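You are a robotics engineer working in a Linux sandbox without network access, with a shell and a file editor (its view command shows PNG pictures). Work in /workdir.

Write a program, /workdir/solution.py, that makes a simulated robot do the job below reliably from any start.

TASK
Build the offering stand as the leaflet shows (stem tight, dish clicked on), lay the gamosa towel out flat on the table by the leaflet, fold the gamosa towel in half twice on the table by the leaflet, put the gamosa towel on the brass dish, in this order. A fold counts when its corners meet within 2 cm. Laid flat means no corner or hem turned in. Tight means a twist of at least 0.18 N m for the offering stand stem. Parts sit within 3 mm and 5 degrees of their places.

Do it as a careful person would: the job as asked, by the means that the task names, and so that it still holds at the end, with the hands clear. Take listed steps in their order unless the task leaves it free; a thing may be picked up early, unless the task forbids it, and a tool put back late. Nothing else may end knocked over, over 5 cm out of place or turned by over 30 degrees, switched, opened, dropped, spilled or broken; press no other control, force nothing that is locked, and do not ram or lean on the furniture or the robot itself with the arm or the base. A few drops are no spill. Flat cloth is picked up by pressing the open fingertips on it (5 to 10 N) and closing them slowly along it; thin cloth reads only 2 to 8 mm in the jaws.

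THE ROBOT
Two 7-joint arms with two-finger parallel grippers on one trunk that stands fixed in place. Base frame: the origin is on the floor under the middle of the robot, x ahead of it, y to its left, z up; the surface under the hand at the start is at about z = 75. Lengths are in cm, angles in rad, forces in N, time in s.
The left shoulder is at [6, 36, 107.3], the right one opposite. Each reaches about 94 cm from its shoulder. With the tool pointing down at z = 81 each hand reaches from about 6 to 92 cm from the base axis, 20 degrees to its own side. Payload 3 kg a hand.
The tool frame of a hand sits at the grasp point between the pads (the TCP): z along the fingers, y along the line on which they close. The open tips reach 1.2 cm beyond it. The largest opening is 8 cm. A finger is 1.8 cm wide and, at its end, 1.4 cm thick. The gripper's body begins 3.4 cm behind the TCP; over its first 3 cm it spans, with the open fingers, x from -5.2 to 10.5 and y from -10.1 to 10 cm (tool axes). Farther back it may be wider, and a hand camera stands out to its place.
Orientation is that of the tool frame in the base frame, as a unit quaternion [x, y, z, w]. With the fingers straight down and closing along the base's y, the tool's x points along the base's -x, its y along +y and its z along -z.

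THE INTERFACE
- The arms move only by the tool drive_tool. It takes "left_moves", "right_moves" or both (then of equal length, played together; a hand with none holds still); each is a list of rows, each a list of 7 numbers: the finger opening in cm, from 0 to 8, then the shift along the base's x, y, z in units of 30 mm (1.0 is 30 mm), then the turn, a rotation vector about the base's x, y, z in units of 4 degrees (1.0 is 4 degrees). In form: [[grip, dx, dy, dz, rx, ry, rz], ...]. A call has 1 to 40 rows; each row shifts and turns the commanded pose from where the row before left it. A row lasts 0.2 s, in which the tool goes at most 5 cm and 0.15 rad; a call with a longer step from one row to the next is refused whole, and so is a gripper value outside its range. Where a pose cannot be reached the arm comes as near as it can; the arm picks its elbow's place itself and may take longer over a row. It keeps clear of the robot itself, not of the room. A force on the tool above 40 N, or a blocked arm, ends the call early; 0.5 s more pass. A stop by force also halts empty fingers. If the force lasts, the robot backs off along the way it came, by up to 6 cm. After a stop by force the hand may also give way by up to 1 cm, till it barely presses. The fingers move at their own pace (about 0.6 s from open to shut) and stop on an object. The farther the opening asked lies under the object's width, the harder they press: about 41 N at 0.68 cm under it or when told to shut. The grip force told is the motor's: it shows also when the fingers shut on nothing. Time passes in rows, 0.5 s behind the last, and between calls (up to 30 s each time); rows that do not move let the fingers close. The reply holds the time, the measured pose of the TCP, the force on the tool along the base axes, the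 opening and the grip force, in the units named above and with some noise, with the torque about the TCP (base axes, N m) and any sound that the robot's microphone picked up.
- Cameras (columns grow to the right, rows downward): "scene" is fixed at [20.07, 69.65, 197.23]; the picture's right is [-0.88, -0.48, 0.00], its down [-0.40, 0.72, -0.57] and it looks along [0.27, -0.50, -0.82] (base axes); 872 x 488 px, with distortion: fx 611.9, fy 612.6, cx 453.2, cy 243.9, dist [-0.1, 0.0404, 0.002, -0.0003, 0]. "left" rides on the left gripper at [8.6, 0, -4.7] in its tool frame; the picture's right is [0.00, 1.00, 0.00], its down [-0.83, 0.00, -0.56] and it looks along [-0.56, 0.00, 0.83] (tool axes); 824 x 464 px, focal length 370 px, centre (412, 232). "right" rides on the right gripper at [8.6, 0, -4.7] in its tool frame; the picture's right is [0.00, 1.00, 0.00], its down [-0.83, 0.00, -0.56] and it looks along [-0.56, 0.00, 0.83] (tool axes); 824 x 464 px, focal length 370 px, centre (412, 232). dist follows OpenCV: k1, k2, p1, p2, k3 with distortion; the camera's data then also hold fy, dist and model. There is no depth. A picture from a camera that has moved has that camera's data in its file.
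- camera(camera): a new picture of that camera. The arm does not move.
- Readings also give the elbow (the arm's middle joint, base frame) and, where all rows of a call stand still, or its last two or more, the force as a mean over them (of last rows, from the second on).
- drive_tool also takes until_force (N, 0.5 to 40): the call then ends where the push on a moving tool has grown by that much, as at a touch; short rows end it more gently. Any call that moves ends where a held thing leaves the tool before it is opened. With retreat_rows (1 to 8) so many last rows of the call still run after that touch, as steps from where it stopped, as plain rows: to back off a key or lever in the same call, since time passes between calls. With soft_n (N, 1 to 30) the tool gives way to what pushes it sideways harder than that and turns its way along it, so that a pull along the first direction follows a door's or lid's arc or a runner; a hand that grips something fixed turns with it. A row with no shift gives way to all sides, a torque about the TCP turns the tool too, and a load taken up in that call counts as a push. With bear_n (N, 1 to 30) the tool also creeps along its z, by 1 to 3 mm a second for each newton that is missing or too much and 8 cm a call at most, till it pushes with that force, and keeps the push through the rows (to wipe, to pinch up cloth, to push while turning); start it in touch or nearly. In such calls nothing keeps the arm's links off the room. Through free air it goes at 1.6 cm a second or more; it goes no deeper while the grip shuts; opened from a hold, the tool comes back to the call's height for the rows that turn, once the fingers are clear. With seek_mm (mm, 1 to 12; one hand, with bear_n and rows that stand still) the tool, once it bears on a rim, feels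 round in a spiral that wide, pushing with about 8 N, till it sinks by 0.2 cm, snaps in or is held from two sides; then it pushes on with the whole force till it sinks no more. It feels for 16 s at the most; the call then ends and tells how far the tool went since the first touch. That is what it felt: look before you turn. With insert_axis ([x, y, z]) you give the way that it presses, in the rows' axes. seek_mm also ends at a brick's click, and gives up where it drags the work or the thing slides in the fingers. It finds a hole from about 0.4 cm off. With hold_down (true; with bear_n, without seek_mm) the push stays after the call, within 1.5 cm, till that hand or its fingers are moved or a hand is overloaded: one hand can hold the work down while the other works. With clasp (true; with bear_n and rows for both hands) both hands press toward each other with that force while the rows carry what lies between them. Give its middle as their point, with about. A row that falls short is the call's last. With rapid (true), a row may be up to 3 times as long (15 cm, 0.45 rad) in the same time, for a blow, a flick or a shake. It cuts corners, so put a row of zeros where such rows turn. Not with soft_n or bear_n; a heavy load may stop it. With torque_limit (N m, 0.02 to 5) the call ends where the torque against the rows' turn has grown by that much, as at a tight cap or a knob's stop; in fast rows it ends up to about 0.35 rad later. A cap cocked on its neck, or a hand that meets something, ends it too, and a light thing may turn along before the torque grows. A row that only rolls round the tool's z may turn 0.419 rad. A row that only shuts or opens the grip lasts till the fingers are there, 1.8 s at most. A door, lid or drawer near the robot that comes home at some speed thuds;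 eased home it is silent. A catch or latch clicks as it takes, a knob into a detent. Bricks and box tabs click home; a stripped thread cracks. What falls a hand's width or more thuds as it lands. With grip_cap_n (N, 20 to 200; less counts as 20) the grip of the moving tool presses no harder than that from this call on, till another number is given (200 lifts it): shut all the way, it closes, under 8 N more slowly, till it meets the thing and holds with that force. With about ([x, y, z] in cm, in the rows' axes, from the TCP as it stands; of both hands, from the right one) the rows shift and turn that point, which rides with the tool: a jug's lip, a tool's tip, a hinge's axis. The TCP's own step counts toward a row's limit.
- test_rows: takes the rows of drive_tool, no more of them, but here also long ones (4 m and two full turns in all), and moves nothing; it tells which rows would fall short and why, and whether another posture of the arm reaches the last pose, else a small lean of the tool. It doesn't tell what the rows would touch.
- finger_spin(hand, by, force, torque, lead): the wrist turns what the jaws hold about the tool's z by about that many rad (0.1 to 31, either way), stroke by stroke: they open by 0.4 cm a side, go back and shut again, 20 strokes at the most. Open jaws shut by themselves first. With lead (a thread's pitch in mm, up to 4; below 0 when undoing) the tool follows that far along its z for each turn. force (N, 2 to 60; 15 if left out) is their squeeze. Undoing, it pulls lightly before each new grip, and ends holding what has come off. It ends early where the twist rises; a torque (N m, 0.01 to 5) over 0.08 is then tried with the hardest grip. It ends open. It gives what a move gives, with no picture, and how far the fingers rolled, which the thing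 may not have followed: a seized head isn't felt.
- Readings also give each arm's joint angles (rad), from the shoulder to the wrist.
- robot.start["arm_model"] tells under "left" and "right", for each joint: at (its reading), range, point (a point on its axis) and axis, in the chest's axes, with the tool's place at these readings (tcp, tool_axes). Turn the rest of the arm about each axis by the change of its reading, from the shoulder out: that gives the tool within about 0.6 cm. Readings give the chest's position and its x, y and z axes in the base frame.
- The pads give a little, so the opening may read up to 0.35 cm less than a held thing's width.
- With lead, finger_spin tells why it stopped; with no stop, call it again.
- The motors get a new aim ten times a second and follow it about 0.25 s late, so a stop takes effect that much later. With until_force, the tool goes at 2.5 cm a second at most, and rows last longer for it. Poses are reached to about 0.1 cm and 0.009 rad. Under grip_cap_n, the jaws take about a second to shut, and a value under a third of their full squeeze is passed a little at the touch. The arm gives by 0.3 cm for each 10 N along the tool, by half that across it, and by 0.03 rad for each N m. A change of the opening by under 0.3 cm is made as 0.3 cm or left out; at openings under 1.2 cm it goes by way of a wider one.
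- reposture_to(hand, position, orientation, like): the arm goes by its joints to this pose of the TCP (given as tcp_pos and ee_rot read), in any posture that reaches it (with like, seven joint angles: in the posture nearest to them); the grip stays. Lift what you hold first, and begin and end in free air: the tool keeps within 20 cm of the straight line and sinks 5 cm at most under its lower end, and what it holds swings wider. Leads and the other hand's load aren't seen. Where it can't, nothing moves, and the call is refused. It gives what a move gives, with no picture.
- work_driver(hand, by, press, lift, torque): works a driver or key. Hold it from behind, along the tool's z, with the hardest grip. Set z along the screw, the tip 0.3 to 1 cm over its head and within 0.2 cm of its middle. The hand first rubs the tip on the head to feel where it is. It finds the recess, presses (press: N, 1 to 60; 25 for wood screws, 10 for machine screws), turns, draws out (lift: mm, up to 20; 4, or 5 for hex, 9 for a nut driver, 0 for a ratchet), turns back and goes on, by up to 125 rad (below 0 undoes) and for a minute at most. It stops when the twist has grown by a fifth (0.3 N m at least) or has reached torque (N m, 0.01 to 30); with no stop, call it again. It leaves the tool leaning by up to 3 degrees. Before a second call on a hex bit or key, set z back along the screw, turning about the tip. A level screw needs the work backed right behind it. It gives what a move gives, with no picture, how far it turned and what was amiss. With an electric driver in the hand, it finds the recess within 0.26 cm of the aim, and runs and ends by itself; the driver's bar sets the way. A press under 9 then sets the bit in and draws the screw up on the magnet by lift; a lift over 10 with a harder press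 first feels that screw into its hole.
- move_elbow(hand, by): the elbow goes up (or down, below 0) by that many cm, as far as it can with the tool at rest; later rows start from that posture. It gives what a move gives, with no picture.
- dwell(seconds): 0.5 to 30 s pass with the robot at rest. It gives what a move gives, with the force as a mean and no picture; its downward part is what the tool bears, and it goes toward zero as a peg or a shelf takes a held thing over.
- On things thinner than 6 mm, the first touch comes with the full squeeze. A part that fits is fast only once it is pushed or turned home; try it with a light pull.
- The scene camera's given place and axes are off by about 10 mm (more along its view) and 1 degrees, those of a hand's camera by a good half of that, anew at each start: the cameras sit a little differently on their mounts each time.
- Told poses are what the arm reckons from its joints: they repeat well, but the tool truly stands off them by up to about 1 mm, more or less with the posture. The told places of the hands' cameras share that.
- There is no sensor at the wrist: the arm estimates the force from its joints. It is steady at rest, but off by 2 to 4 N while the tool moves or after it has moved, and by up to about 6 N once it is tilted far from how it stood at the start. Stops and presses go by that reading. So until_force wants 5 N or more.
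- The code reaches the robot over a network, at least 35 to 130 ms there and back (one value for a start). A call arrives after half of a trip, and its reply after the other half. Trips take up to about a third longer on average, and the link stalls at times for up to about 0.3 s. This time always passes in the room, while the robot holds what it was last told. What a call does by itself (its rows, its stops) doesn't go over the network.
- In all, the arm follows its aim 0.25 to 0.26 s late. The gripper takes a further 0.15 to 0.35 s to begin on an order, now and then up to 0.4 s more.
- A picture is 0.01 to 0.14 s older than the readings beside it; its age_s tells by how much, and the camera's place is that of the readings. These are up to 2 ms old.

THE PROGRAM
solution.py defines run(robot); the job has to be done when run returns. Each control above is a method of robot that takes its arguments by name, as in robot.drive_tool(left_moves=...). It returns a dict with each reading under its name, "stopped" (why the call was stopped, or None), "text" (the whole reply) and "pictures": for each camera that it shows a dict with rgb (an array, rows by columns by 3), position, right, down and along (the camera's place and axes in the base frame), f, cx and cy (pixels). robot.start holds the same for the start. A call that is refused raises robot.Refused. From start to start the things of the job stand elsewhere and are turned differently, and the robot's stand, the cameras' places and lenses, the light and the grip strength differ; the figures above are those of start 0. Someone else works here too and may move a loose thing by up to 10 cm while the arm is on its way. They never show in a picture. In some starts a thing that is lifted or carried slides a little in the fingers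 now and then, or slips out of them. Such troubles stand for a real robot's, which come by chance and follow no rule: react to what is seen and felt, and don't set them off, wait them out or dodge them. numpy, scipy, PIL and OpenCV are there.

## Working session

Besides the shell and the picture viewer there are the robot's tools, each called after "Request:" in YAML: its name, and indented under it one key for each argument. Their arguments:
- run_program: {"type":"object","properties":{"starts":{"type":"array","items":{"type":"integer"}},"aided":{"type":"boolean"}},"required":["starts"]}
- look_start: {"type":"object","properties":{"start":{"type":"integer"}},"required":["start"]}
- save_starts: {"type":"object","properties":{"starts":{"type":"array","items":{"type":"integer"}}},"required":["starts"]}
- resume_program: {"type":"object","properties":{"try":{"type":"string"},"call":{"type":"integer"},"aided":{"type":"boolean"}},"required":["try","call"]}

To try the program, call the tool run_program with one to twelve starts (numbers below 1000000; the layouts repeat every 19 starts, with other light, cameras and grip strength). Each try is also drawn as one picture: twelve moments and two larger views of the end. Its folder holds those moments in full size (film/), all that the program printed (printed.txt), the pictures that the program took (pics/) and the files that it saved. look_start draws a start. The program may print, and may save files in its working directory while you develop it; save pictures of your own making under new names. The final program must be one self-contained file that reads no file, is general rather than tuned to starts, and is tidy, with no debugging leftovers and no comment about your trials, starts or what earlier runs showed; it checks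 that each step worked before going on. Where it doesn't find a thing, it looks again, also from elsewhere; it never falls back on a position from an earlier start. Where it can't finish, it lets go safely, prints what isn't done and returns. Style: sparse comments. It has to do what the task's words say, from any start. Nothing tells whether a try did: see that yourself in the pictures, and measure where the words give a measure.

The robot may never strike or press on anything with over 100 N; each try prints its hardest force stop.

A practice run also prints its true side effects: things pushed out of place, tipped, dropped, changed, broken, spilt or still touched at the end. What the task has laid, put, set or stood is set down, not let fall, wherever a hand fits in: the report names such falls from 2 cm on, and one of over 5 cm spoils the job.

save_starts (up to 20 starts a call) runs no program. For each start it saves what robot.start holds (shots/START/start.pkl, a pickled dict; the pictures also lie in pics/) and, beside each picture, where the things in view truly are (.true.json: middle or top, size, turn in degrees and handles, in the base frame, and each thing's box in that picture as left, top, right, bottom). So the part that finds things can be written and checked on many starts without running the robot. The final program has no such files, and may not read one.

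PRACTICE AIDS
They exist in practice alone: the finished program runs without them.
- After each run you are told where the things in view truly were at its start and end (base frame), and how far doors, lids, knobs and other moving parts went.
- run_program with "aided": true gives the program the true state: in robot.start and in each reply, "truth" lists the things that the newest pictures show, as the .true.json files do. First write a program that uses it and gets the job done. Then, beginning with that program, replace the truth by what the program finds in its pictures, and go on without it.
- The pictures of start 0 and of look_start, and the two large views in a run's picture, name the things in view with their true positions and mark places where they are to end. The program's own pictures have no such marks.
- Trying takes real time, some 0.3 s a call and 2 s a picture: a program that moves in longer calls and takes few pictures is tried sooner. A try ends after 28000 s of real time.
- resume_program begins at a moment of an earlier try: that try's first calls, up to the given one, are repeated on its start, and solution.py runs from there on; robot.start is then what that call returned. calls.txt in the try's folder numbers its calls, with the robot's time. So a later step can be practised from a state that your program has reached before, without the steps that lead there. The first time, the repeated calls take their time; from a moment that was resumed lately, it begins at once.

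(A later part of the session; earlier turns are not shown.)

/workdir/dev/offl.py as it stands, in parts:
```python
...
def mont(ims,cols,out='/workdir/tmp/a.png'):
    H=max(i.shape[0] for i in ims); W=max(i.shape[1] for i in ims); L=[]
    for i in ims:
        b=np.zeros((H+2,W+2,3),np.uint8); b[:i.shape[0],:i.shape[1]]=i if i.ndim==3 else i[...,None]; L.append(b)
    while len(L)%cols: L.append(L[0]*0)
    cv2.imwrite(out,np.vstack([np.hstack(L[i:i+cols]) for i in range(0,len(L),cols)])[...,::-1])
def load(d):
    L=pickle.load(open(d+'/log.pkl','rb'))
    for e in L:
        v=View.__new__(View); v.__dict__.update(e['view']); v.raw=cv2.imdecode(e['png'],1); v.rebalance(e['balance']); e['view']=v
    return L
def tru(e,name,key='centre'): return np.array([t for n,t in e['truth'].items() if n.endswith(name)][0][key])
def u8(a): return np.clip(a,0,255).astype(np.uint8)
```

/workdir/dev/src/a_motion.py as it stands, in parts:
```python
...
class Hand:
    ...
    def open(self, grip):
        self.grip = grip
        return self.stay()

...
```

```bash
cd /workdir/dev; cat src/d_parts.py src/e_stand.py
```

```text
def brass(colours):
    green, blue, _ = chroma(colours)
    return np.maximum(ramp(green - blue, 0.1, 0.3), ramp(colours[..., :2].min(-1), 240, 252))


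def silver(colours):
    green, blue, _ = chroma(colours)
    return ramp(green, -0.2, -0.02) * ramp(green - blue, 0.25, 0.1)


class Part:
    """A part of the stand: its circles as (radius, height), and where it was seen last."""

    def __init__(self, name, stuff, rims, bulk):
        self.name, self.stuff, self.rims, self.bulk = name, stuff, rims, bulk
        self.radius, self.level = rims[0]
        self.place = self.axis = None

    def outlines(self):
        yield None, self.radius * around(48), self.level


class Stem(Part):
    PROFILE = np.array([(-3.7, 0), (-3.55, 1.3), (-3.2, 2.15), (-2.7, 2.15), (-1.8, 1.15), (-0.6, 1.15), (0.2, 1.5),
                        (0.9, 1.2), (1.3, 1.4), (1.95, 2.7), (3.4, 2.7), (3.55, 0)])

    def outlines(self):
        """Standing, or lying with its head toward some side."""
        yield from super().outlines()
        outline = np.vstack([self.PROFILE, self.PROFILE[::-1] * [1, -1]])
        for axis in around(120):
            yield axis, outline @ [axis, left_of(axis)], 2.4


def mosaic(views, stuff, points, z):
    """How much of a stuff the views show at the points, steep sight lines counting most, and where any of them sees."""
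    total, weights = 0.0, 1e-9
    for view in views:
        colours, clear = view.sample(at(points, z))
        weight = clear * (1 + ((points - view.eye[:2]) ** 2).sum(-1) / (view.eye[2] - z) ** 2) ** -6.0
        total, weights = total + weight * stuff(colours), weights + weight
    return (total / weights).astype(np.float32), (weights > 1e-5).astype(np.float32)


def spot_part(views, part, others, low, high, step):
    """The best match of the part's outline in a box of the table: score, place and, if it lies, the way to its head."""
    margin = part.radius + 2.5
    points = grid(np.subtract(low, margin), np.add(high, margin), step)
    allowed = np.all((points >= low) & (points <= high), -1)
    for other in others:
        allowed &= np.linalg.norm(points - other.place, axis=-1) > other.bulk + part.bulk - 0.8
    maps, best, half = {}, (-1.0, None, None), round(margin / step)
    for axis, outline, level in part.outlines():
        if level not in maps:
            maps[level] = mosaic(views, part.stuff, points, TABLE + level)
        amount, seen = maps[level]
        inside = np.zeros((2 * half + 1,) * 2, np.uint8)
        cv2.fillPoly(inside, [np.round((outline[:, ::-1] / step + half) * 16).astype(np.int32)], 1, shift=4)
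        band = cv2.getStructuringElement(cv2.MORPH_ELLIPSE, (2 * round((0.8 + part.radius / 16) / step) + 1,) * 2)
        score = np.where(allowed, 0.0, -9.0)
        for sign, area in ((1, inside - cv2.erode(inside, band)), (-1, cv2.dilate(inside, band) - inside)):
            kernel = area / np.float32(area.sum())
            cover = cv2.filter2D(seen, -1, kernel, borderType=cv2.BORDER_CONSTANT)
            score += sign * cv2.filter2D(amount, -1, kernel, borderType=cv2.BORDER_CONSTANT) / np.maximum(cover, 0.1) - 9 * (cover < 0.6)
        index = np.unravel_index(score.argmax(), score.shape)
        if score[index] > best[0]:
            best = float(score[index]), points[index], axis
    return best


def rim_strength(view, rims, bases, axes=np.eye(3), floor=FINGER_ROW, blur=0.8):
    """For each base point: the mean contrast across circles about it, as far as they are in sight."""
    total, count = 0.0, 0.0
    for radius, height in rims:
        pixels = view.pixels(bases[:, None] + at(radius * around(64), height) @ axes.T)
        across = (np.roll(pixels, 1, 1) - np.roll(pixels, -1, 1))[..., ::-1] * [1, -1]
        across *= blur / (np.linalg.norm(across, axis=-1, keepdims=True) + 1e-6)
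        step = np.log((view.colours(pixels + across) + 8) / (view.colours(pixels - across) + 8))
        clear = view.clear(pixels, floor)
        total, count = total + (np.tanh(np.linalg.norm(step, axis=-1) / 0.3) * clear).sum(1), count + clear.sum(1)
    return total / np.maximum(count, 15 * len(rims))


def fit_rims(view, rims, base, reach, axes=np.eye(3), floor=FINGER_ROW):
    """Shifts a base point in its plane till the circles about it lie on edges."""
    for span, step, blur in ((reach, reach / 12, 1.5), (reach / 8, reach / 48, 0.8)):
        bases = base + at(grid((-span, -span), (span, span), step), 0).reshape(-1, 3) @ axes.T
        strength = rim_strength(view, rims, bases, axes, floor, blur)
        base = bases[strength.argmax()]
    return base, float(strength.max())


def fit_held_dish(view, rims, pivot, base):
    """The base point and axes of a dish that has swung a little about the fingers and may have slid in them."""
    outward = unit(at(pivot - base, 0))

    def placed(change):
        axes = turned(change[:3] / 15)
        return pivot + axes @ (base - pivot) + change[3] * outward + change[4] * UP, axes

    def cost(change, blur):
        base, axes = placed(change)
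        return 0.02 * change[3:] @ change[3:] - rim_strength(view, rims, base[None], axes, 464, blur)[0]

    droop = np.cross(UP, -outward)
    change = min((np.r_[swing * UP + sag * droop, 0, 0] for swing in np.arange(-2, 2.1, 0.2) for sag in np.arange(-0.4, 2.1, 0.2)),
                 key=lambda change: cost(change, 3))
    for blur, size in ((4, 0.3), (2, 0.15), (1, 0.08)):
        fit = minimize(cost, change, (blur,), 'Nelder-Mead',
                       options={'initial_simplex': change + np.eye(6, 5) * size, 'xatol': 0.01, 'fatol': 1e-3})
        change = fit.x
    return *placed(change), -fit.fun


def persist(what, step, recover, tries=4):
    trouble = None
    for _ in range(tries):
        try:
            if trouble:
                recover()
            return step()
        except Trouble as error:
            trouble = error
            print(f'Could not {what}: {trouble}.')
    raise Stuck(what)


def hand_points(pose, grip):
    """Points on the outside of the fingers, the gripper and its camera."""
    fingers = [(x, grip / 2 + y, z) for x in (-0.9, 0.9) for y, z in ((0, 1.2), (1.4, 1.2), (1.6, -1), (2.6, -3))]
    body = [(x, y, z) for x in (-3.2, 3.2) for y in (0, 5, 10) for z in (-3.4, -9)] + [(-5.2, 0, -5), (7, 2, -3.4), (10.5, 3, -3.4)]
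    half = np.array(fingers + body)
    return pose.pos + np.vstack([half, half * [1, -1, 1]]) @ pose.rot.T


class Stand:
    """Builds the stand with the right hand: foot, petal ring, silver collar, stem, dish."""
    SEAT, ROD_TOP, STEM_TOP, DISH_BASE = 81.4, 85.7, 91.2, 90.05

    def __init__(self, rig):
        self.rig, self.hand = rig, rig.right
        self.dish = Part('dish', brass, [(16.26, 3.45), (15.26, 3.5), (9.9, 1.2), (4.95, 1.15)], 13.5)
        self.foot = Part('foot', brass, [(7.48, 0.65), (6.75, 1.2)], 7.5)
        self.collar = Part('silver collar', silver, [(2.7, 1.3), (0.52, 2.0)], 2.7)
        self.stem = Stem('stem', brass, [(2.7, 6.5)], 2.7)
        self.ring = Part('petal ring', brass, [(2.7, 0.9), (0.52, 1.2)], 2.7)
        self.loose = [self.dish, self.foot, self.collar, self.stem, self.ring]

    def build(self, views):
        self.spot_all(views)
        for what, step in (('put the petal ring on the rod', lambda: self.thread(self.ring, 0.0)),
                           ('put the silver collar on the rod', lambda: self.thread(self.collar, 1.2)),
                           ('put the stem on the rod', self.place_stem),
                           ('screw the stem tight', self.tighten),
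                           ('set the dish on the stem', self.place_dish),
                           ('click the dish on', self.click)):
            persist(what, step, self.recover, 5)

    def others(self, part):
        return [other for other in self.loose if other is not part and other.place is not None]

    def spot_all(self, views):
        for index, part in enumerate(self.loose):
            known = [other for other in self.loose[:index] if other.place is not None]
            score, place, axis = spot_part(views, part, known, (0, -HALF_WIDTH), (LEAFLET + 8, HALF_WIDTH), 0.25)
            part.place, part.axis = (place, axis) if score > 0.3 else (None, None)

    def sweep(self):
        self.spot_all([overhead(self.hand, np.array(place), 38) for place in ((26, -30), (8, -30), (12, -10), (22, 4))])

    def find(self, part, yaw=None):
        """Looks at a part from straight above, following it if it is no longer where it was."""
        for _ in range(5):
            if part.place is None:
                self.sweep()
                if part.place is None:
                    break
            view = overhead(self.hand, part.place, max(26, 22 + 1.2 * part.radius), yaw)
            for reach in (2, 13):
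                score, place, axis = spot_part([view], part, self.others(part), part.place - reach, part.place + reach,
                                               0.12 if part.radius < 4 else 0.25)
                if score > (0.75 if part is self.stem else 0.4):
                    break
            if axis is None and place is not None:
                base, strength = fit_rims(view, part.rims, at(place, TABLE), 0.7)
                place, score = base[:2], score * (strength > 0.55)
            part.place, part.axis = (place, axis) if score > 0.35 else (None, None)
            if part.place is not None and norm(place - view.eye[:2]) < 2.5:
                return
        raise Trouble(f'the {part.name} was not found')

    def clearance(self, pose, grip, target=None):
        """How far the hand stays from the leaflet and from all parts but the target."""
        points = hand_points(pose, grip)
        shapes = {self.foot: ((7.5, 1.3), (5.5, 3.2), (4, 4.8), (2.7, 16.5)), self.dish: ((16.3, 3.5),), self.stem: ((3.9, 6.6),)}
        gaps = [np.maximum(LEAFLET + 0.3 * (points[:, 2] - TABLE) - points[:, 0], abs(points[:, 1]) - 22)]
        for part in self.others(target):
            distance = np.linalg.norm(points[:, :2] - part.place, axis=1)
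            gaps += [np.maximum(distance - radius, points[:, 2] - TABLE - top) for radius, top in shapes.get(part, ((2.7, 2),))]
        return np.min(gaps)

    def top_grasp(self, part, z, grip):
        easy = self.hand.easy_yaw(part.place)
        poses = [Pose(at(part.place, z), easy + rad(turn)) for turn in range(-120, 121, 6)]
        return max(poses, key=lambda pose: min(self.clearance(pose, grip, part), 2.5) - 0.3 * abs(pose.yaw - easy))

    def close_on(self, grasp, part, low, high):
        hand = self.hand
        hand.move(grasp.moved(-3 * grasp.rot[:, 2]), step=2.5)
        if hand.touch(grasp.pos - hand.pos, force=8, step=0.5):
            raise Trouble(f'a finger came down on something at the {part.name}')
        hand.settle(grasp)
        hand.open(0)
        if not low < hand.gap < high:
            hand.open(7.5 if high > 3 else 3)
            raise Trouble(f'the {part.name} was not between the fingers')

    def pick_upright(self, part, z):
        hand = self.hand
        hand.grip = 7.2
        grasp = self.top_grasp(part, z, hand.grip)
        hand.move(*hand.way_to(grasp.level(z + 6.5), 93))
        base, strength = fit_rims(hand.look(), part.rims, at(part.place, TABLE), 1.2)
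        if strength < 0.4 or norm(base[:2] - part.place) > 0.6:
            raise Trouble(f'the {part.name} has moved')
        self.close_on(grasp, part, 4.8, 5.7)
        return hand.pos[2] - TABLE

    def holding(self, part):
        if self.hand.gap < 0.2 or (part.radius < 4 and self.hand.gap < 4.6):
            raise Trouble(f'the {part.name} is no longer in the fingers')

    def follow_foot(self, view, least=0.4):
        base, strength = fit_rims(view, self.foot.rims, at(self.foot.place, TABLE), 1.0)
        if strength > least:
            self.foot.place = base[:2]
        return strength > least

    def over_rod(self, part, hold, z):
        """Carries a part, held that far above its base, till its hole is over the rod."""
        hand = self.hand
        for _ in range(3):
            yaw = wrap(hand.pose.yaw, hand.easy_yaw(self.foot.place))
            hand.move(*hand.way_to(Pose(at(self.foot.place, z), yaw), z), step=2.5)
            self.holding(part)
            view, before = hand.look(), self.foot.place
            if self.follow_foot(view) and norm(self.foot.place - before) < 0.8:
                base, strength = fit_rims(view, part.rims[-1:], hand.pos - hold * UP, 0.8, floor=464)
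                offset = base - hand.pos if strength > 0.3 else np.zeros(3)
                return hand.settle(Pose(at(self.foot.place - offset[:2], z), yaw))
            self.find(self.foot)
        raise Trouble('the foot was not where it was seen')

    def lower_onto_rod(self, seat, slack, step):
        hand = self.hand
        for seek in (5, 10, None):
            hand.touch(UP * (seat - 1.5 - hand.pos[2]), force=6, step=step)
            if hand.pos[2] < seat - 1:
                break
            if hand.pos[2] < seat + slack:
                return
            if seek:
                hand.stay(5, bear_n=8, seek_mm=seek)
                hand.move(hand.pose.moved(0.1 * UP))
        raise Trouble('it did not go onto the rod')

    def thread(self, part, below):
        hand = self.hand
        self.find(self.foot)
        self.find(part)
        hold = self.pick_upright(part, TABLE + 1.5)
        away = unit(part.place - self.dish.place) * np.clip(20.5 - norm(part.place - self.dish.place), 0, 2.5)
        hand.move(hand.pose.moved(at(away, 0.8)), step=1)
        self.over_rod(part, hold, self.ROD_TOP + hold + 0.9)
        self.lower_onto_rod(self.SEAT + below + hold, 0.8, 0.4)
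        self.holding(part)
        hand.open(7)
        self.loose.remove(part)
        hand.move(hand.pose.level(94))

    def free_spot(self, part, poses_at):
        """The pose at which a held part is set down: clear of the edges and of the other parts, and not far off."""
        options = []
        for spot in grid((6, -36), (32, 0), 2).reshape(-1, 2):
            room = min(norm(spot - other.place) - other.radius - part.radius for other in self.others(part))
            options += [(min(room, 3) + min(self.clearance(pose, 7, part), 2) - 0.04 * norm(spot - self.hand.pos[:2]), spot, pose)
                        for pose in poses_at(spot) if room > 0]
        return sorted(options, key=lambda option: -option[0])

    def set_down(self, pose, height):
        hand = self.hand
        hand.move(*hand.way_to(pose.moved(1.5 * UP), height), step=2.5, turn=0.1)
        hand.touch(-3.5 * UP, force=5, step=0.3)
        hand.open(7.2)
        hand.move(hand.pose.moved(-5 * hand.rot[:, 2]), step=2)

    def raise_stem(self):
        """Takes the lying stem by its head, tips it upright and stands it on the table."""
        hand, stem = self.hand, self.stem
        head = at(stem.place + 2.65 * stem.axis, TABLE + 2.7)
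        hand.grip = 7.6
        for yaw, lean in ((angle_of(-stem.axis), rad(22)), (angle_of(stem.axis), rad(43))):
            grasp = Pose(head, wrap(yaw, hand.easy_yaw(head)), -stem.axis * lean)
            way = hand.way_to(grasp.moved(-8 * grasp.rot[:, 2]), 95)
            for _, spot, upright in self.free_spot(stem, lambda spot: [
                    Pose(at(spot, TABLE + 5.85), grasp.yaw, stem.axis * (rad(83.5) - lean))])[:12:3]:
                carry = grasp.moved(3 * UP), grasp.to(upright.pos + 2.5 * UP), upright.moved(2.5 * UP)
                if hand.can(*way, grasp, *carry, upright):
                    hand.move(*way)
                    self.close_on(grasp, stem, 5.0, 5.7)
                    hand.move(*carry, step=2, turn=0.1)
                    self.holding(stem)
                    self.set_down(upright, 0)
                    stem.place, stem.axis = spot, None
                    return self.straighten(spot)
        raise Trouble('the stem is out of reach')

    def straighten(self, place):
        """Lifts the hand and brings the arm back to its usual posture."""
        hand = self.hand
        hand.move(hand.pose.level(max(hand.pos[2], 102)))
        pose = Pose(at(place, 104), hand.easy_yaw(place))
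        pose = pose.moved(at(heading(hand.bearing(place)), 0) * max(40 - hand.stretch(pose), 0))
        self.rig.call('reposture_to', hand=hand.name, position=(self.rig.origin + self.rig.axes @ pose.pos).tolist(),
                      orientation=Rotation.from_matrix(self.rig.axes @ pose.rot).as_quat().tolist(),
                      like=[0.1, 0.0, 0.1, 2.0, 0.0, 1.1, -0.8])
        hand.yaw = pose.yaw

    def place_stem(self):
        hand, stem = self.hand, self.stem
        self.find(stem)
        if stem.axis is not None:
            self.raise_stem()
            self.find(stem)
            if stem.axis is not None:
                raise Trouble('the stem fell over')
        hold = self.pick_upright(stem, TABLE + 6.0)
        self.over_rod(stem, hold, self.ROD_TOP + hold + 0.8)
        self.lower_onto_rod(self.ROD_TOP - 0.5 + hold, 0.28, 0.2)
        self.holding(stem)
        hand.open(6.6)
        self.loose.remove(stem)

    def tighten(self):
        """Turns the stem stroke by stroke, bearing down so that the foot stays, till two strokes in a row meet the twist."""
        hand, turned_by, firm = self.hand, 0.0, 0
        if hand.pos[2] > 93:
            self.find(self.foot)
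        for _ in range(14):
            hand.grip = 6.8
            z = self.STEM_TOP - 0.5 + 0.5 * ramp(turned_by, 26, 0)
            start = Pose(at(self.foot.place, z), hand.easy_yaw(self.foot.place) + rad(125))
            if firm:
                start.yaw = min(start.yaw, hand.pose.yaw + 0.8)
            hand.move(*hand.way_to(start, z + 2.5)[:2], turn=0.14)
            if not self.follow_foot(hand.look()):
                raise Trouble('the foot has moved')
            hand.touch(at(self.foot.place, z) - hand.pos, force=8, step=0.5)
            hand.settle(start.to(at(self.foot.place, z)))
            hand.open(0)
            self.holding(self.stem)
            pose = hand.pose
            reply = hand.move(Pose(pose.pos, pose.yaw - (0.8 if firm else 4.7)), turn=0.1 if firm else 0.3, bear_n=20, torque_limit=0.35)
            turned_by += pose.yaw - hand.pose.yaw
            firm = firm + 1 if reply['stopped'] else 0
            hand.open(6.8)
            if firm == 2:
                break
        hand.move(hand.pose.level(self.STEM_TOP + 4))
        hand.grip = 2.0
        hand.move(hand.pose.level(self.STEM_TOP + 2.5))
        hand.touch(-2.5 * UP, step=0.2)
        top = hand.pos[2] - TIP
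        hand.move(hand.pose.level(100))
        if firm < 2 or abs(top - self.STEM_TOP) > 0.35:
            raise Trouble('the stem is not down on the collar')

    def rim_grasp(self, centre, side, lift=0.0):
        """The fingers astride the dish's slanting wall, on the given side of its centre."""
        out = heading(side)
        return Pose(at(centre + 15.25 * out, TABLE + 2.95 + lift), side - math.pi / 2, -out * rad(23))

    def place_dish(self):
        hand, dish = self.hand, self.dish
        self.find(self.foot)
        self.find(dish)
        hand.grip = 3.0
        lift = self.STEM_TOP - TABLE
        plans = []
        for first, last in itertools.product(np.radians(np.arange(135, 230, 15)), np.radians(np.arange(90, 250, 15))):
            grasp, end = self.rim_grasp(dish.place, first), self.rim_grasp(self.foot.place, last, lift)
            cost = (sum(max(abs(hand.stretch(pose) - 46) - 8, 0) for pose in (grasp, end)) + 3 * abs(first - math.pi)
                    + 2 * abs(last - first) + 10 * max(2 - self.clearance(grasp, 3, dish), 0))
            plans.append((cost, first, last))
        for _, first, last in sorted(plans)[:10]:
            grasp, clear = self.rim_grasp(dish.place, first), dish.place - [1.5, 0]
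            way = hand.way_to(grasp.moved(-8 * grasp.rot[:, 2]), 98)
            carry = [self.rim_grasp(clear, first, 2), self.rim_grasp(clear, first, lift + 3)]
            carry += [self.rim_grasp(clear + (self.foot.place - clear) * part, first + (last - first) * part, lift + 3 + 2.5 * part)
                      for part in (0.25, 0.5, 0.75, 1)]
            if hand.can(*way, grasp, *carry, carry[-1].moved(-7 * UP)):
                break
        else:
            raise Trouble('the dish is out of reach')
        hand.move(*way)
        base, strength = fit_rims(hand.look(), dish.rims, at(dish.place, TABLE), 1.2)
        if strength < 0.4 or norm(base[:2] - dish.place) > 0.6:
            raise Trouble('the dish has moved')
        self.close_on(grasp, dish, 0.3, 0.9)
        hand.move(carry[0], step=0.6)
        self.held_dish(hand.look(), first)
        hand.move(*carry[1:], step=2, turn=0.07)
        for _ in range(3):
            view = hand.look()
            base = self.held_dish(view, last)
            if not self.follow_foot(view, 0.3):
                raise Trouble('the foot has moved')
            miss = at(self.foot.place - base[:2], 0)
            hand.settle(hand.pose.moved(miss))
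            if norm(miss) < 0.15:
                break
        hand.move(hand.pose.moved(UP * (self.STEM_TOP + 0.8 - base[2])), step=1.5)
        base = self.held_dish(hand.look(), last)
        hand.settle(hand.pose.moved(at(self.foot.place - base[:2], 0)))
        for seek in (6, 12, None):
            hand.touch(-3.5 * UP, step=0.2)
            if self.held_dish(hand.look(), last)[2] < self.DISH_BASE + 0.55:
                break
            if not seek:
                raise Trouble('the dish did not go onto the stem')
            hand.stay(5, bear_n=6, seek_mm=seek, insert_axis=[0, 0, -1])
            hand.move(hand.pose.moved(0.2 * UP))
        hand.open(3)
        hand.move(hand.pose.moved(-8 * hand.rot[:, 2]), step=2)
        self.loose.remove(dish)

    def held_dish(self, view, side):
        self.holding(self.dish)
        pivot = self.hand.pos
        base, axes, strength = fit_held_dish(view, self.dish.rims, pivot, pivot - at(15.25 * heading(side), 2.95))
        if strength < 0.3 or axes[2, 2] < math.cos(rad(6)):
            raise Trouble('the dish hangs askew in the fingers')
        return base

    def see_dish(self):
        """The centre of the dish on its stem."""
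        view = overhead(self.hand, self.foot.place, 46)
        base, strength = fit_rims(view, self.dish.rims, at(self.foot.place, self.DISH_BASE), 1.5)
        if strength < 0.6:
            raise Trouble('the dish does not sit level on the stem')
        self.dish.place = self.foot.place = base[:2]
        return self.dish.place

    def click(self):
        hand = self.hand
        centre = self.see_dish()
        hand.grip = 0
        hand.move(*hand.way_to(Pose(at(centre, self.DISH_BASE + 4.5), hand.easy_yaw(centre)), 102))
        hand.touch(-3 * UP, force=6, step=0.2)
        clicked = 'heard' in hand.stay(10, bear_n=29)
        if not clicked:
            hand.move(hand.pose.moved(0.5 * UP))
            clicked = 'heard' in hand.move(hand.pose.moved(-2.5 * UP), step=0.1, until_force=34)
        hand.move(hand.pose.level(102), step=2)
        hand.open(8)
        self.see_dish()
        if not clicked:
            raise Trouble('no click was heard')

    def recover(self):
        """Sets down what the hand still holds, and looks at the parts anew."""
        hand = self.hand
        if hand.grip == 0 and hand.gap > 0.25:
            pose = hand.pose
            if hand.gap > 3:
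                part = self.stem if self.collar not in self.loose else self.collar if self.ring not in self.loose else self.ring
                hand.move(pose.level(max(pose.pos[2], 93.5 if part is self.stem else 88.5)), step=2)
                pose = self.free_spot(part, lambda spot: [pose.to(at(spot, TABLE + (6 if part is self.stem else 1.5)))])[0][2]
                self.set_down(pose, 0)
            else:
                self.return_dish()
        hand.grip = max(hand.grip, 3)
        hand.move(hand.pose.level(max(hand.pos[2], 100)), step=2.5)
        hand.grip = 8
        self.straighten(np.array([18.0, -24.0]))
        if self.dish in self.loose:
            self.sweep()

    def return_dish(self):
        hand = self.hand
        side = hand.pose.yaw + math.pi / 2
        back = self.rim_grasp(self.dish.place - [1.5, 0], side)
        if norm(back.pos[:2] - hand.pos[:2]) > 3:
            hand.move(*hand.way_to(back, self.STEM_TOP + 8)[:2], step=2)
        hand.move(back.level(min(hand.pos[2], TABLE + 9)), step=2)
        hand.move(back.moved(0.3 * UP), step=0.5, until_force=12)
        hand.open(3)
        hand.move(hand.pose.moved(-6 * hand.rot[:, 2]), step=2)
```

```bash
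cd /workdir/dev; cat build.sh x_hook.py x_stand.py offl.py t_dish.py t_dish2.py; ls ../runs | tail -20; ls ../runs/049_start103
```

```text
#!/bin/bash
# build.sh [dev files...] : solution.py = src/[a-p]_*.py + dev files
cd /workdir/dev; cat src/[a-p]_*.py > ../solution.py; for f in "$@"; do echo >> ../solution.py; cat $f >> ../solution.py; done; python3 -m py_compile ../solution.py && wc -l ../solution.py
import pickle as _pk, time as _tm
np.set_printoptions(precision=2, suppress=True, linewidth=200)
LOG = []; TRUTH = {}; _look = Hand.look; _call = Rig.call; CALLS = [0]
def _c(self, control, **kw):
    CALLS[0] += 1
    r = _call(self, control, **kw)
    if r.get('truth'):
        for t in r['truth']:
            if 'centre' in t or t['name'] not in TRUTH: TRUTH[t['name']] = t
    return r
Rig.call = _c
def true(rig, name, key='centre'):
    return rig.local([t for n, t in TRUTH.items() if n.endswith(name)][0][key])
def _l(self):
    v = _look(self); rig = self.rig
    import inspect
    tr = {n: {k: (rig.local(x) if k in ('centre', 'own_corners') else x) for k, x in t.items()} for n, t in TRUTH.items()}
    LOG.append(dict(call=CALLS[0], hand=self.name, png=cv2.imencode('.png', v.raw)[1], view=v, pos=self.pos, rot=self.rot, grip=self.grip, truth=tr,
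                    by=[f.function for f in inspect.stack()[1:4]], frame=(rig.origin, rig.axes)))
    return v
Hand.look = _l
def dump(rig):
    out = []
    for e in LOG:
        v = e['view']; h = getattr(rig, e['hand'])
        out.append(dict(e, view={k: x for k, x in v.__dict__.items() if k not in ('raw', 'rgb')}, balance=h.balance, mount=h.mount))
    _pk.dump(out, open('log.pkl', 'wb'))
VERB = [1]
def watch(owner, name, show):
    f = getattr(owner, name) if not isinstance(owner, dict) else owner[name]
    def g(*a, **k):
        r = f(*a, **k)
        if VERB[0]:
            s = show(r, *a, **k)
            if s: print(s, end=' ')
        return r
    owner.__setitem__(name, g) if isinstance(owner, dict) else setattr(owner, name, g)
_drive = Rig.drive
def _d(self, rows, **o):
    try: return _drive(self, rows, **o)
    except Trouble as t:
        print('\n  !call', CALLS[0], t, [(h.name[0], h.pos.round(1).tolist(), h.gap) for h in rows]); raise
Rig.drive = _d
watch(globals(), 'fit_rims', lambda r, v, rims, base, *a, **k: 'r%.0f:%.2f[%.2f %.2f]' % (rims[0][0], r[1], *(r[0] - base)[:2]))
watch(globals(), 'fit_held_dish', lambda r, *a: 'D%.2f %s t%.1f e%s' % (r[2], r[0].round(2), math.degrees(math.acos(r[1][2, 2])), (r[0] + 1.75 * r[1][:, 2] - true(RIG[0], 'dish')).round(1)))
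watch(Hand, 'touch', lambda r, h, *a, **k: 'z%.2f' % h.pos[2] if r else '')
watch(Rig, 'drive', lambda r, g, rows, **k: ('SEEK ' * ('seek_mm' in k) + ('tq%.2f ' % r['right_torque'][2] if 'torque_limit' in k and r['stopped'] else '') + r.get('heard', '')))
_p = persist
def persist(what, *a):
    print('\n[%d %s]' % (CALLS[0], what[:16]), end=' '); return _p(what, *a)
RIG = []
def run(robot):
    rig = Rig(robot); RIG[:] = [rig]
    try:
        views = survey(rig); st = Stand(rig); st.build(views)
    except Stuck as t: print('STUCK', t)
    finally: dump(rig)
    print('\nSTATE', CALLS[0], dict(origin=rig.origin.tolist(), yaw=angle_of(rig.axes[:, 0]), dish=st.dish.place.tolist()))
import pickle,sys,time,glob,json,os
SRC='/workdir/dev/src/'
exec(''.join(open(f).read() for f in sorted(glob.glob(SRC+'[a-p]_*.py'))))
np.set_printoptions(precision=2,suppress=True,linewidth=200)
class Fake:
    start={}
def fake_rig(): return Rig(Fake())
def put(rig,h,pos,rot): rig.state={**rig.state,h+'_tcp_pos':pos,h+'_ee_rot':Rotation.from_matrix(rot).as_quat()}
def mont(ims,cols,out='/workdir/tmp/a.png'):
    H=max(i.shape[0] for i in ims); W=max(i.shape[1] for i in ims); L=[]
    for i in ims:
        b=np.zeros((H+2,W+2,3),np.uint8); b[:i.shape[0],:i.shape[1]]=i if i.ndim==3 else i[...,None]; L.append(b)
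    while len(L)%cols: L.append(L[0]*0)
    cv2.imwrite(out,np.vstack([np.hstack(L[i:i+cols]) for i in range(0,len(L),cols)])[...,::-1])
def load(d):
    L=pickle.load(open(d+'/log.pkl','rb'))
    for e in L:
        v=View.__new__(View); v.__dict__.update(e['view']); v.raw=cv2.imdecode(e['png'],1); v.rebalance(e['balance']); e['view']=v
    return L
def tru(e,name,key='centre'): return np.array([t for n,t in e['truth'].items() if n.endswith(name)][0][key])
def u8(a): return np.clip(a,0,255).astype(np.uint8)
exec(open('offl.py').read())
L=load('../runs/049_start103'); ims=[]
R=[(16.26,3.45),(15.26,3.5),(14.5,1.6),(9.9,1.2),(4.95,1.15)]
for e in L:
    if e['by'][0]=='place_dish' and len(ims)<4 and e['call'] not in ():
        if len(ims)==1 and e['call']<200: pass
        v=e['view']; t=[x for n,x in e['truth'].items() if n.endswith('dish')][0]; c=t['centre']+[.05,.2,-1.72]; a=u8(v.rgb).copy(); print(e['call'],c,t['tilt'],e['pos'])
        if e['grip']>0 and ims: continue
        for r,z in R:
            for q in v.pixels(c+at(r*around(120),z)): cv2.circle(a,(int(q[0]*8),int(q[1]*8)),8,(0,0,255),-1,cv2.LINE_AA,3) if abs(q).max()<2000 else 0
        ims.append(a)
mont(ims,2)
exec(open('offl.py').read())
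# joint (r,z) fit using overhead-derived centre and the following oblique pre-grasp view
R=[(16.26,3.45),(15.26,3.5),(9.9,1.2),(4.95,1.15)]
prs=[]
for d in ('../runs/049_start103','../runs/049_start114'):
    L=load(d)
    for a,b in zip(L,L[1:]):
        if b['by'][0]=='place_dish' and b['grip']>0 and a['by'][1]=='find':
            c,s=fit_rims(a['view'],R,at(tru(a,'dish'),75),.7); prs.append((a['view'],b['view'],c))
print(len(prs))
for r0,z0 in R+[(14.5,1.6)]:
    best=[]
    for r in np.arange(r0-.3,r0+.3,.03):
        for z in np.arange(z0-.5,z0+.5,.04):
            best.append((np.mean([rim_strength(v,[(r,z)],c[None],floor=370)[0] for a,b,c in prs for v in (a,b)]),r,z))
    print(np.array(max(best)))
043_start2
044_start2
045_start2
046_start2
047_start0
047_start11
047_start13
047_start9
048_start100
048_start101
048_start102
048_start103
048_start104
048_start105
048_start106
048_start108
048_start110
048_start114
049_start103
049_start114
calls.txt
film
film.png
log.pkl
pics
printed.txt
solution.py
```

```bash
cd /workdir/dev; sed -i 's/\[(16.26, 3.45), (15.26, 3.5), (9.9, 1.2), (4.95, 1.15)\]/[(16.26, 3.5), (15.41, 3.32), (14.53, 1.5), (9.9, 1.38), (4.92, 1.41)]/' src/e_stand.py; cat ../runs/049_start103/printed.txt | head -30; cat > t_d3.py <<'E'
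exec(open('offl.py').read())
L=load('../runs/049_start103'); ims=[]
for e in L:
    if e['by'][0]=='place_dish':
        t=[x for n,x in e['truth'].items() if n.endswith('dish')][0]
        print(e['call'],e['grip'],t['centre'],t['tilt'],e['pos'],tru(e,'foot'))
        ims.append(u8(e['view'].rgb))
mont([ims[i] for i in (0,1,2,3,4,5)],2)
E
python3 t_d3.py
```

```text
[15 put the petal ri] r7:0.88[0.15 -0.04] r3:0.89[0.03 0.04] r3:0.79[0.10 0.10] r7:0.66[-0.04 0.00] r1:0.77[0.03 0.28] z82.94 
[36 put the silver c] r7:0.90[-0.04 0.00] r3:0.86[0.10 0.03] r3:0.60[0.10 0.00] r7:0.60[-0.04 -0.08] r1:0.62[-0.07 0.12] z84.14 
[59 put the stem on ] z81.08 r3:0.85[-0.01 0.06] r3:0.89[0.03 0.00] r7:0.63[0.00 -0.02] r3:0.83[-0.17 0.03] z91.61 SEEK  z91.19 
[93 screw the stem t] r7:0.75[0.40 0.44] r7:0.73[0.19 0.04] r7:0.74[0.17 0.08] r7:0.71[0.31 0.08] r7:0.72[0.25 0.21] r7:0.73[0.15 0.08] tq0.28  r7:0.70[0.19 0.23] tq0.04  z92.51 
[154 set the dish on ] r7:0.90[0.15 0.07] r16:0.94[0.00 0.07] r16:0.48[0.45 -0.07] D0.23 [19.65 -4.87 76.59] t1.7 e[0.  0.6 0.2] Could not set the dish on the stem: the dish hangs askew in the fingers.
r7:0.91[0.13 0.07] r16:0.93[-0.01 0.10] r16:0.46[0.38 -0.17] D0.37 [18.82 -4.98 77.52] t1.4 e[0.1 0.1 0.4] D0.45 [ 23.28 -28.92  96.57] t1.4 e[0.  0.2 0.4] r7:0.60[-0.23 0.23] D0.37 [ 23.28 -28.86  96.39] t1.3 e[0.3 0.1 0.3] r7:0.60[0.00 -0.02] D0.40 [ 22.53 -28.87  96.42] t1.5 e[-0.   0.1  0.4] r7:0.58[0.04 0.06] D0.37 [ 22.9  -28.8   92.04] t0.8 e[-0.3  0.2  0.6] z92.93 D0.54 [ 22.98 -29.03  90.6 ] t1.1 e[-0.2  0.2  0.4] SEEK  z92.79 D0.41 [ 23.15 -28.64  90.82] t2.4 e[-0.2  0.2  0.4] SEEK  z92.82 D0.17 [ 21.88 -29.93  90.21] t1.4 e[-3.  -1.5 -0.2] Could not set the dish on the stem: the dish hangs askew in the fingers.
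r7:0.90[0.16 0.10] r16:0.93[-0.01 0.07] r16:0.44[0.40 -0.15] D0.20 [17.27 -4.66 76.51] t2.3 e[-0.5 -0.1  0.4] Could not set the dish on the stem: the dish hangs askew in the fingers.
r7:0.91[-0.07 0.13] r16:0.93[0.13 0.09] r16:0.46[0.40 -0.17] D0.25 [17.31 -2.97 77.38] t1.5 e[0.3 0.5 0.5] Could not set the dish on the stem: the dish hangs askew in the fingers.
r7:0.91[-0.09 0.12] r16:0.93[0.22 0.07] r16:0.42[0.38 -0.12] D0.39 [15.62 -3.39 77.4 ] t1.5 e[-0.1  0.1  0.3] D0.38 [ 25.12 -28.17  96.68] t0.7 e[0.  0.2 0.4] r7:0.57[-0.17 0.21] D0.43 [ 24.7  -28.21  96.57] t1.2 e[0.  0.1 0.3] r7:0.59[-0.06 0.08] D0.36 [ 24.95 -28.09  96.39] t1.6 e[0.3 0.1 0.2] r7:0.57[-0.02 -0.04] D0.47 [ 24.5  -27.94  92.01] t2.0 e[0.  0.1 0.4] z92.98 D0.45 [ 24.91 -28.16  90.63] t1.5 e[0.1 0.3 0.4] SEEK  z92.89 D0.46 [ 24.45 -28.65  90.48] t0.9 e[ 0.4 -0.   0. ] 
[366 click the dish o] r16:0.75[-0.69 -0.41] z93.04 snap r16:0.87[0.00 0.09] 
STATE 377 {'origin': [32.5, 0.5, 0.0], 'yaw': 0.0, 'dish': [24.014999999999997, -28.405833333333344]}
165 3.0 [21.5 -4.5 76.7] 0 [ 3.75  0.56 85.3 ] [ 23.1 -29.2  80.3]
171 0 [19.7 -5.5 78.1] 3 [ 5.19 -0.27 79.98] [ 23.1 -29.2  80.3]
202 3.0 [20.  -5.4 76.7] 0 [ 4.06  4.09 85.32] [ 23.1 -29.2  80.3]
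210 0 [18.7 -5.  78.9] 1 [ 5.28  2.49 79.98] [ 23.1 -29.2  80.3]
212 0 [ 23.3 -29.1  97.9] 2 [ 15.6  -15.82  99.68] [ 23.1 -29.2  80.3]
216 0 [ 23.  -29.   97.8] 3 [ 15.26 -15.74  99.63] [ 23.1 -29.2  80.3]
218 0 [ 22.6 -29.   97.8] 3 [ 14.92 -15.79  99.63] [ 23.1 -29.2  80.3]
223 0 [ 23.2 -29.   93.2] 3 [ 15.43 -15.77  95.21] [ 23.1 -29.2  80.3]
226 0 [ 23.2 -29.2  92. ] 1 [ 15.5  -15.82  92.93] [ 23.1 -29.2  80.3]
230 0 [ 23.3 -28.8  92.2] 2 [ 15.68 -15.38  92.79] [ 23.2 -28.9  80.3]
234 0 [ 24.9 -28.4  92.2] 2 [ 16.02 -15.78  92.82] [ 24.9 -28.4  80.3]
266 3.0 [18.7 -5.4 76.7] 0 [ 2.82  3.9  85.35] [ 24.9 -28.4  80.3]
272 0 [17.8 -4.6 77.9] 3 [ 4.06  2.45 79.92] [ 24.9 -28.4  80.3]
303 3.0 [17.9 -4.6 76.7] 0 [ 1.88  4.84 85.41] [ 24.9 -28.4  80.3]
311 0 [17.  -3.5 78.6] 2 [ 3.17  3.22 79.92] [ 24.9 -28.4  80.3]
342 3.0 [16.9 -3.6 76.7] 0 [ 0.99  5.68 85.3 ] [ 24.9 -28.4  80.3]
348 0 [15.7 -3.4 78.8] 1 [ 2.31  4.21 80.  ] [ 24.9 -28.4  80.3]
350 0 [ 25.1 -28.4  98. ] 2 [ 17.22 -15.1   99.76] [ 24.9 -28.4  80.3]
352 0 [ 24.7 -28.3  98. ] 2 [ 16.89 -15.05  99.75] [ 24.9 -28.4  80.3]
354 0 [ 24.7 -28.2  97.9] 2 [ 16.95 -14.88  99.72] [ 24.9 -28.4  80.3]
357 0 [ 24.5 -28.1  93.4] 3 [ 16.74 -14.86  95.38] [ 24.9 -28.4  80.3]
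360 0 [ 24.8 -28.4  92. ] 1 [ 16.98 -15.05  92.98] [ 24.9 -28.4  80.3]
364 0 [ 24.  -28.6  92.2] 2 [ 16.82 -14.88  92.89] [ 24.  -28.7  80.3]
```

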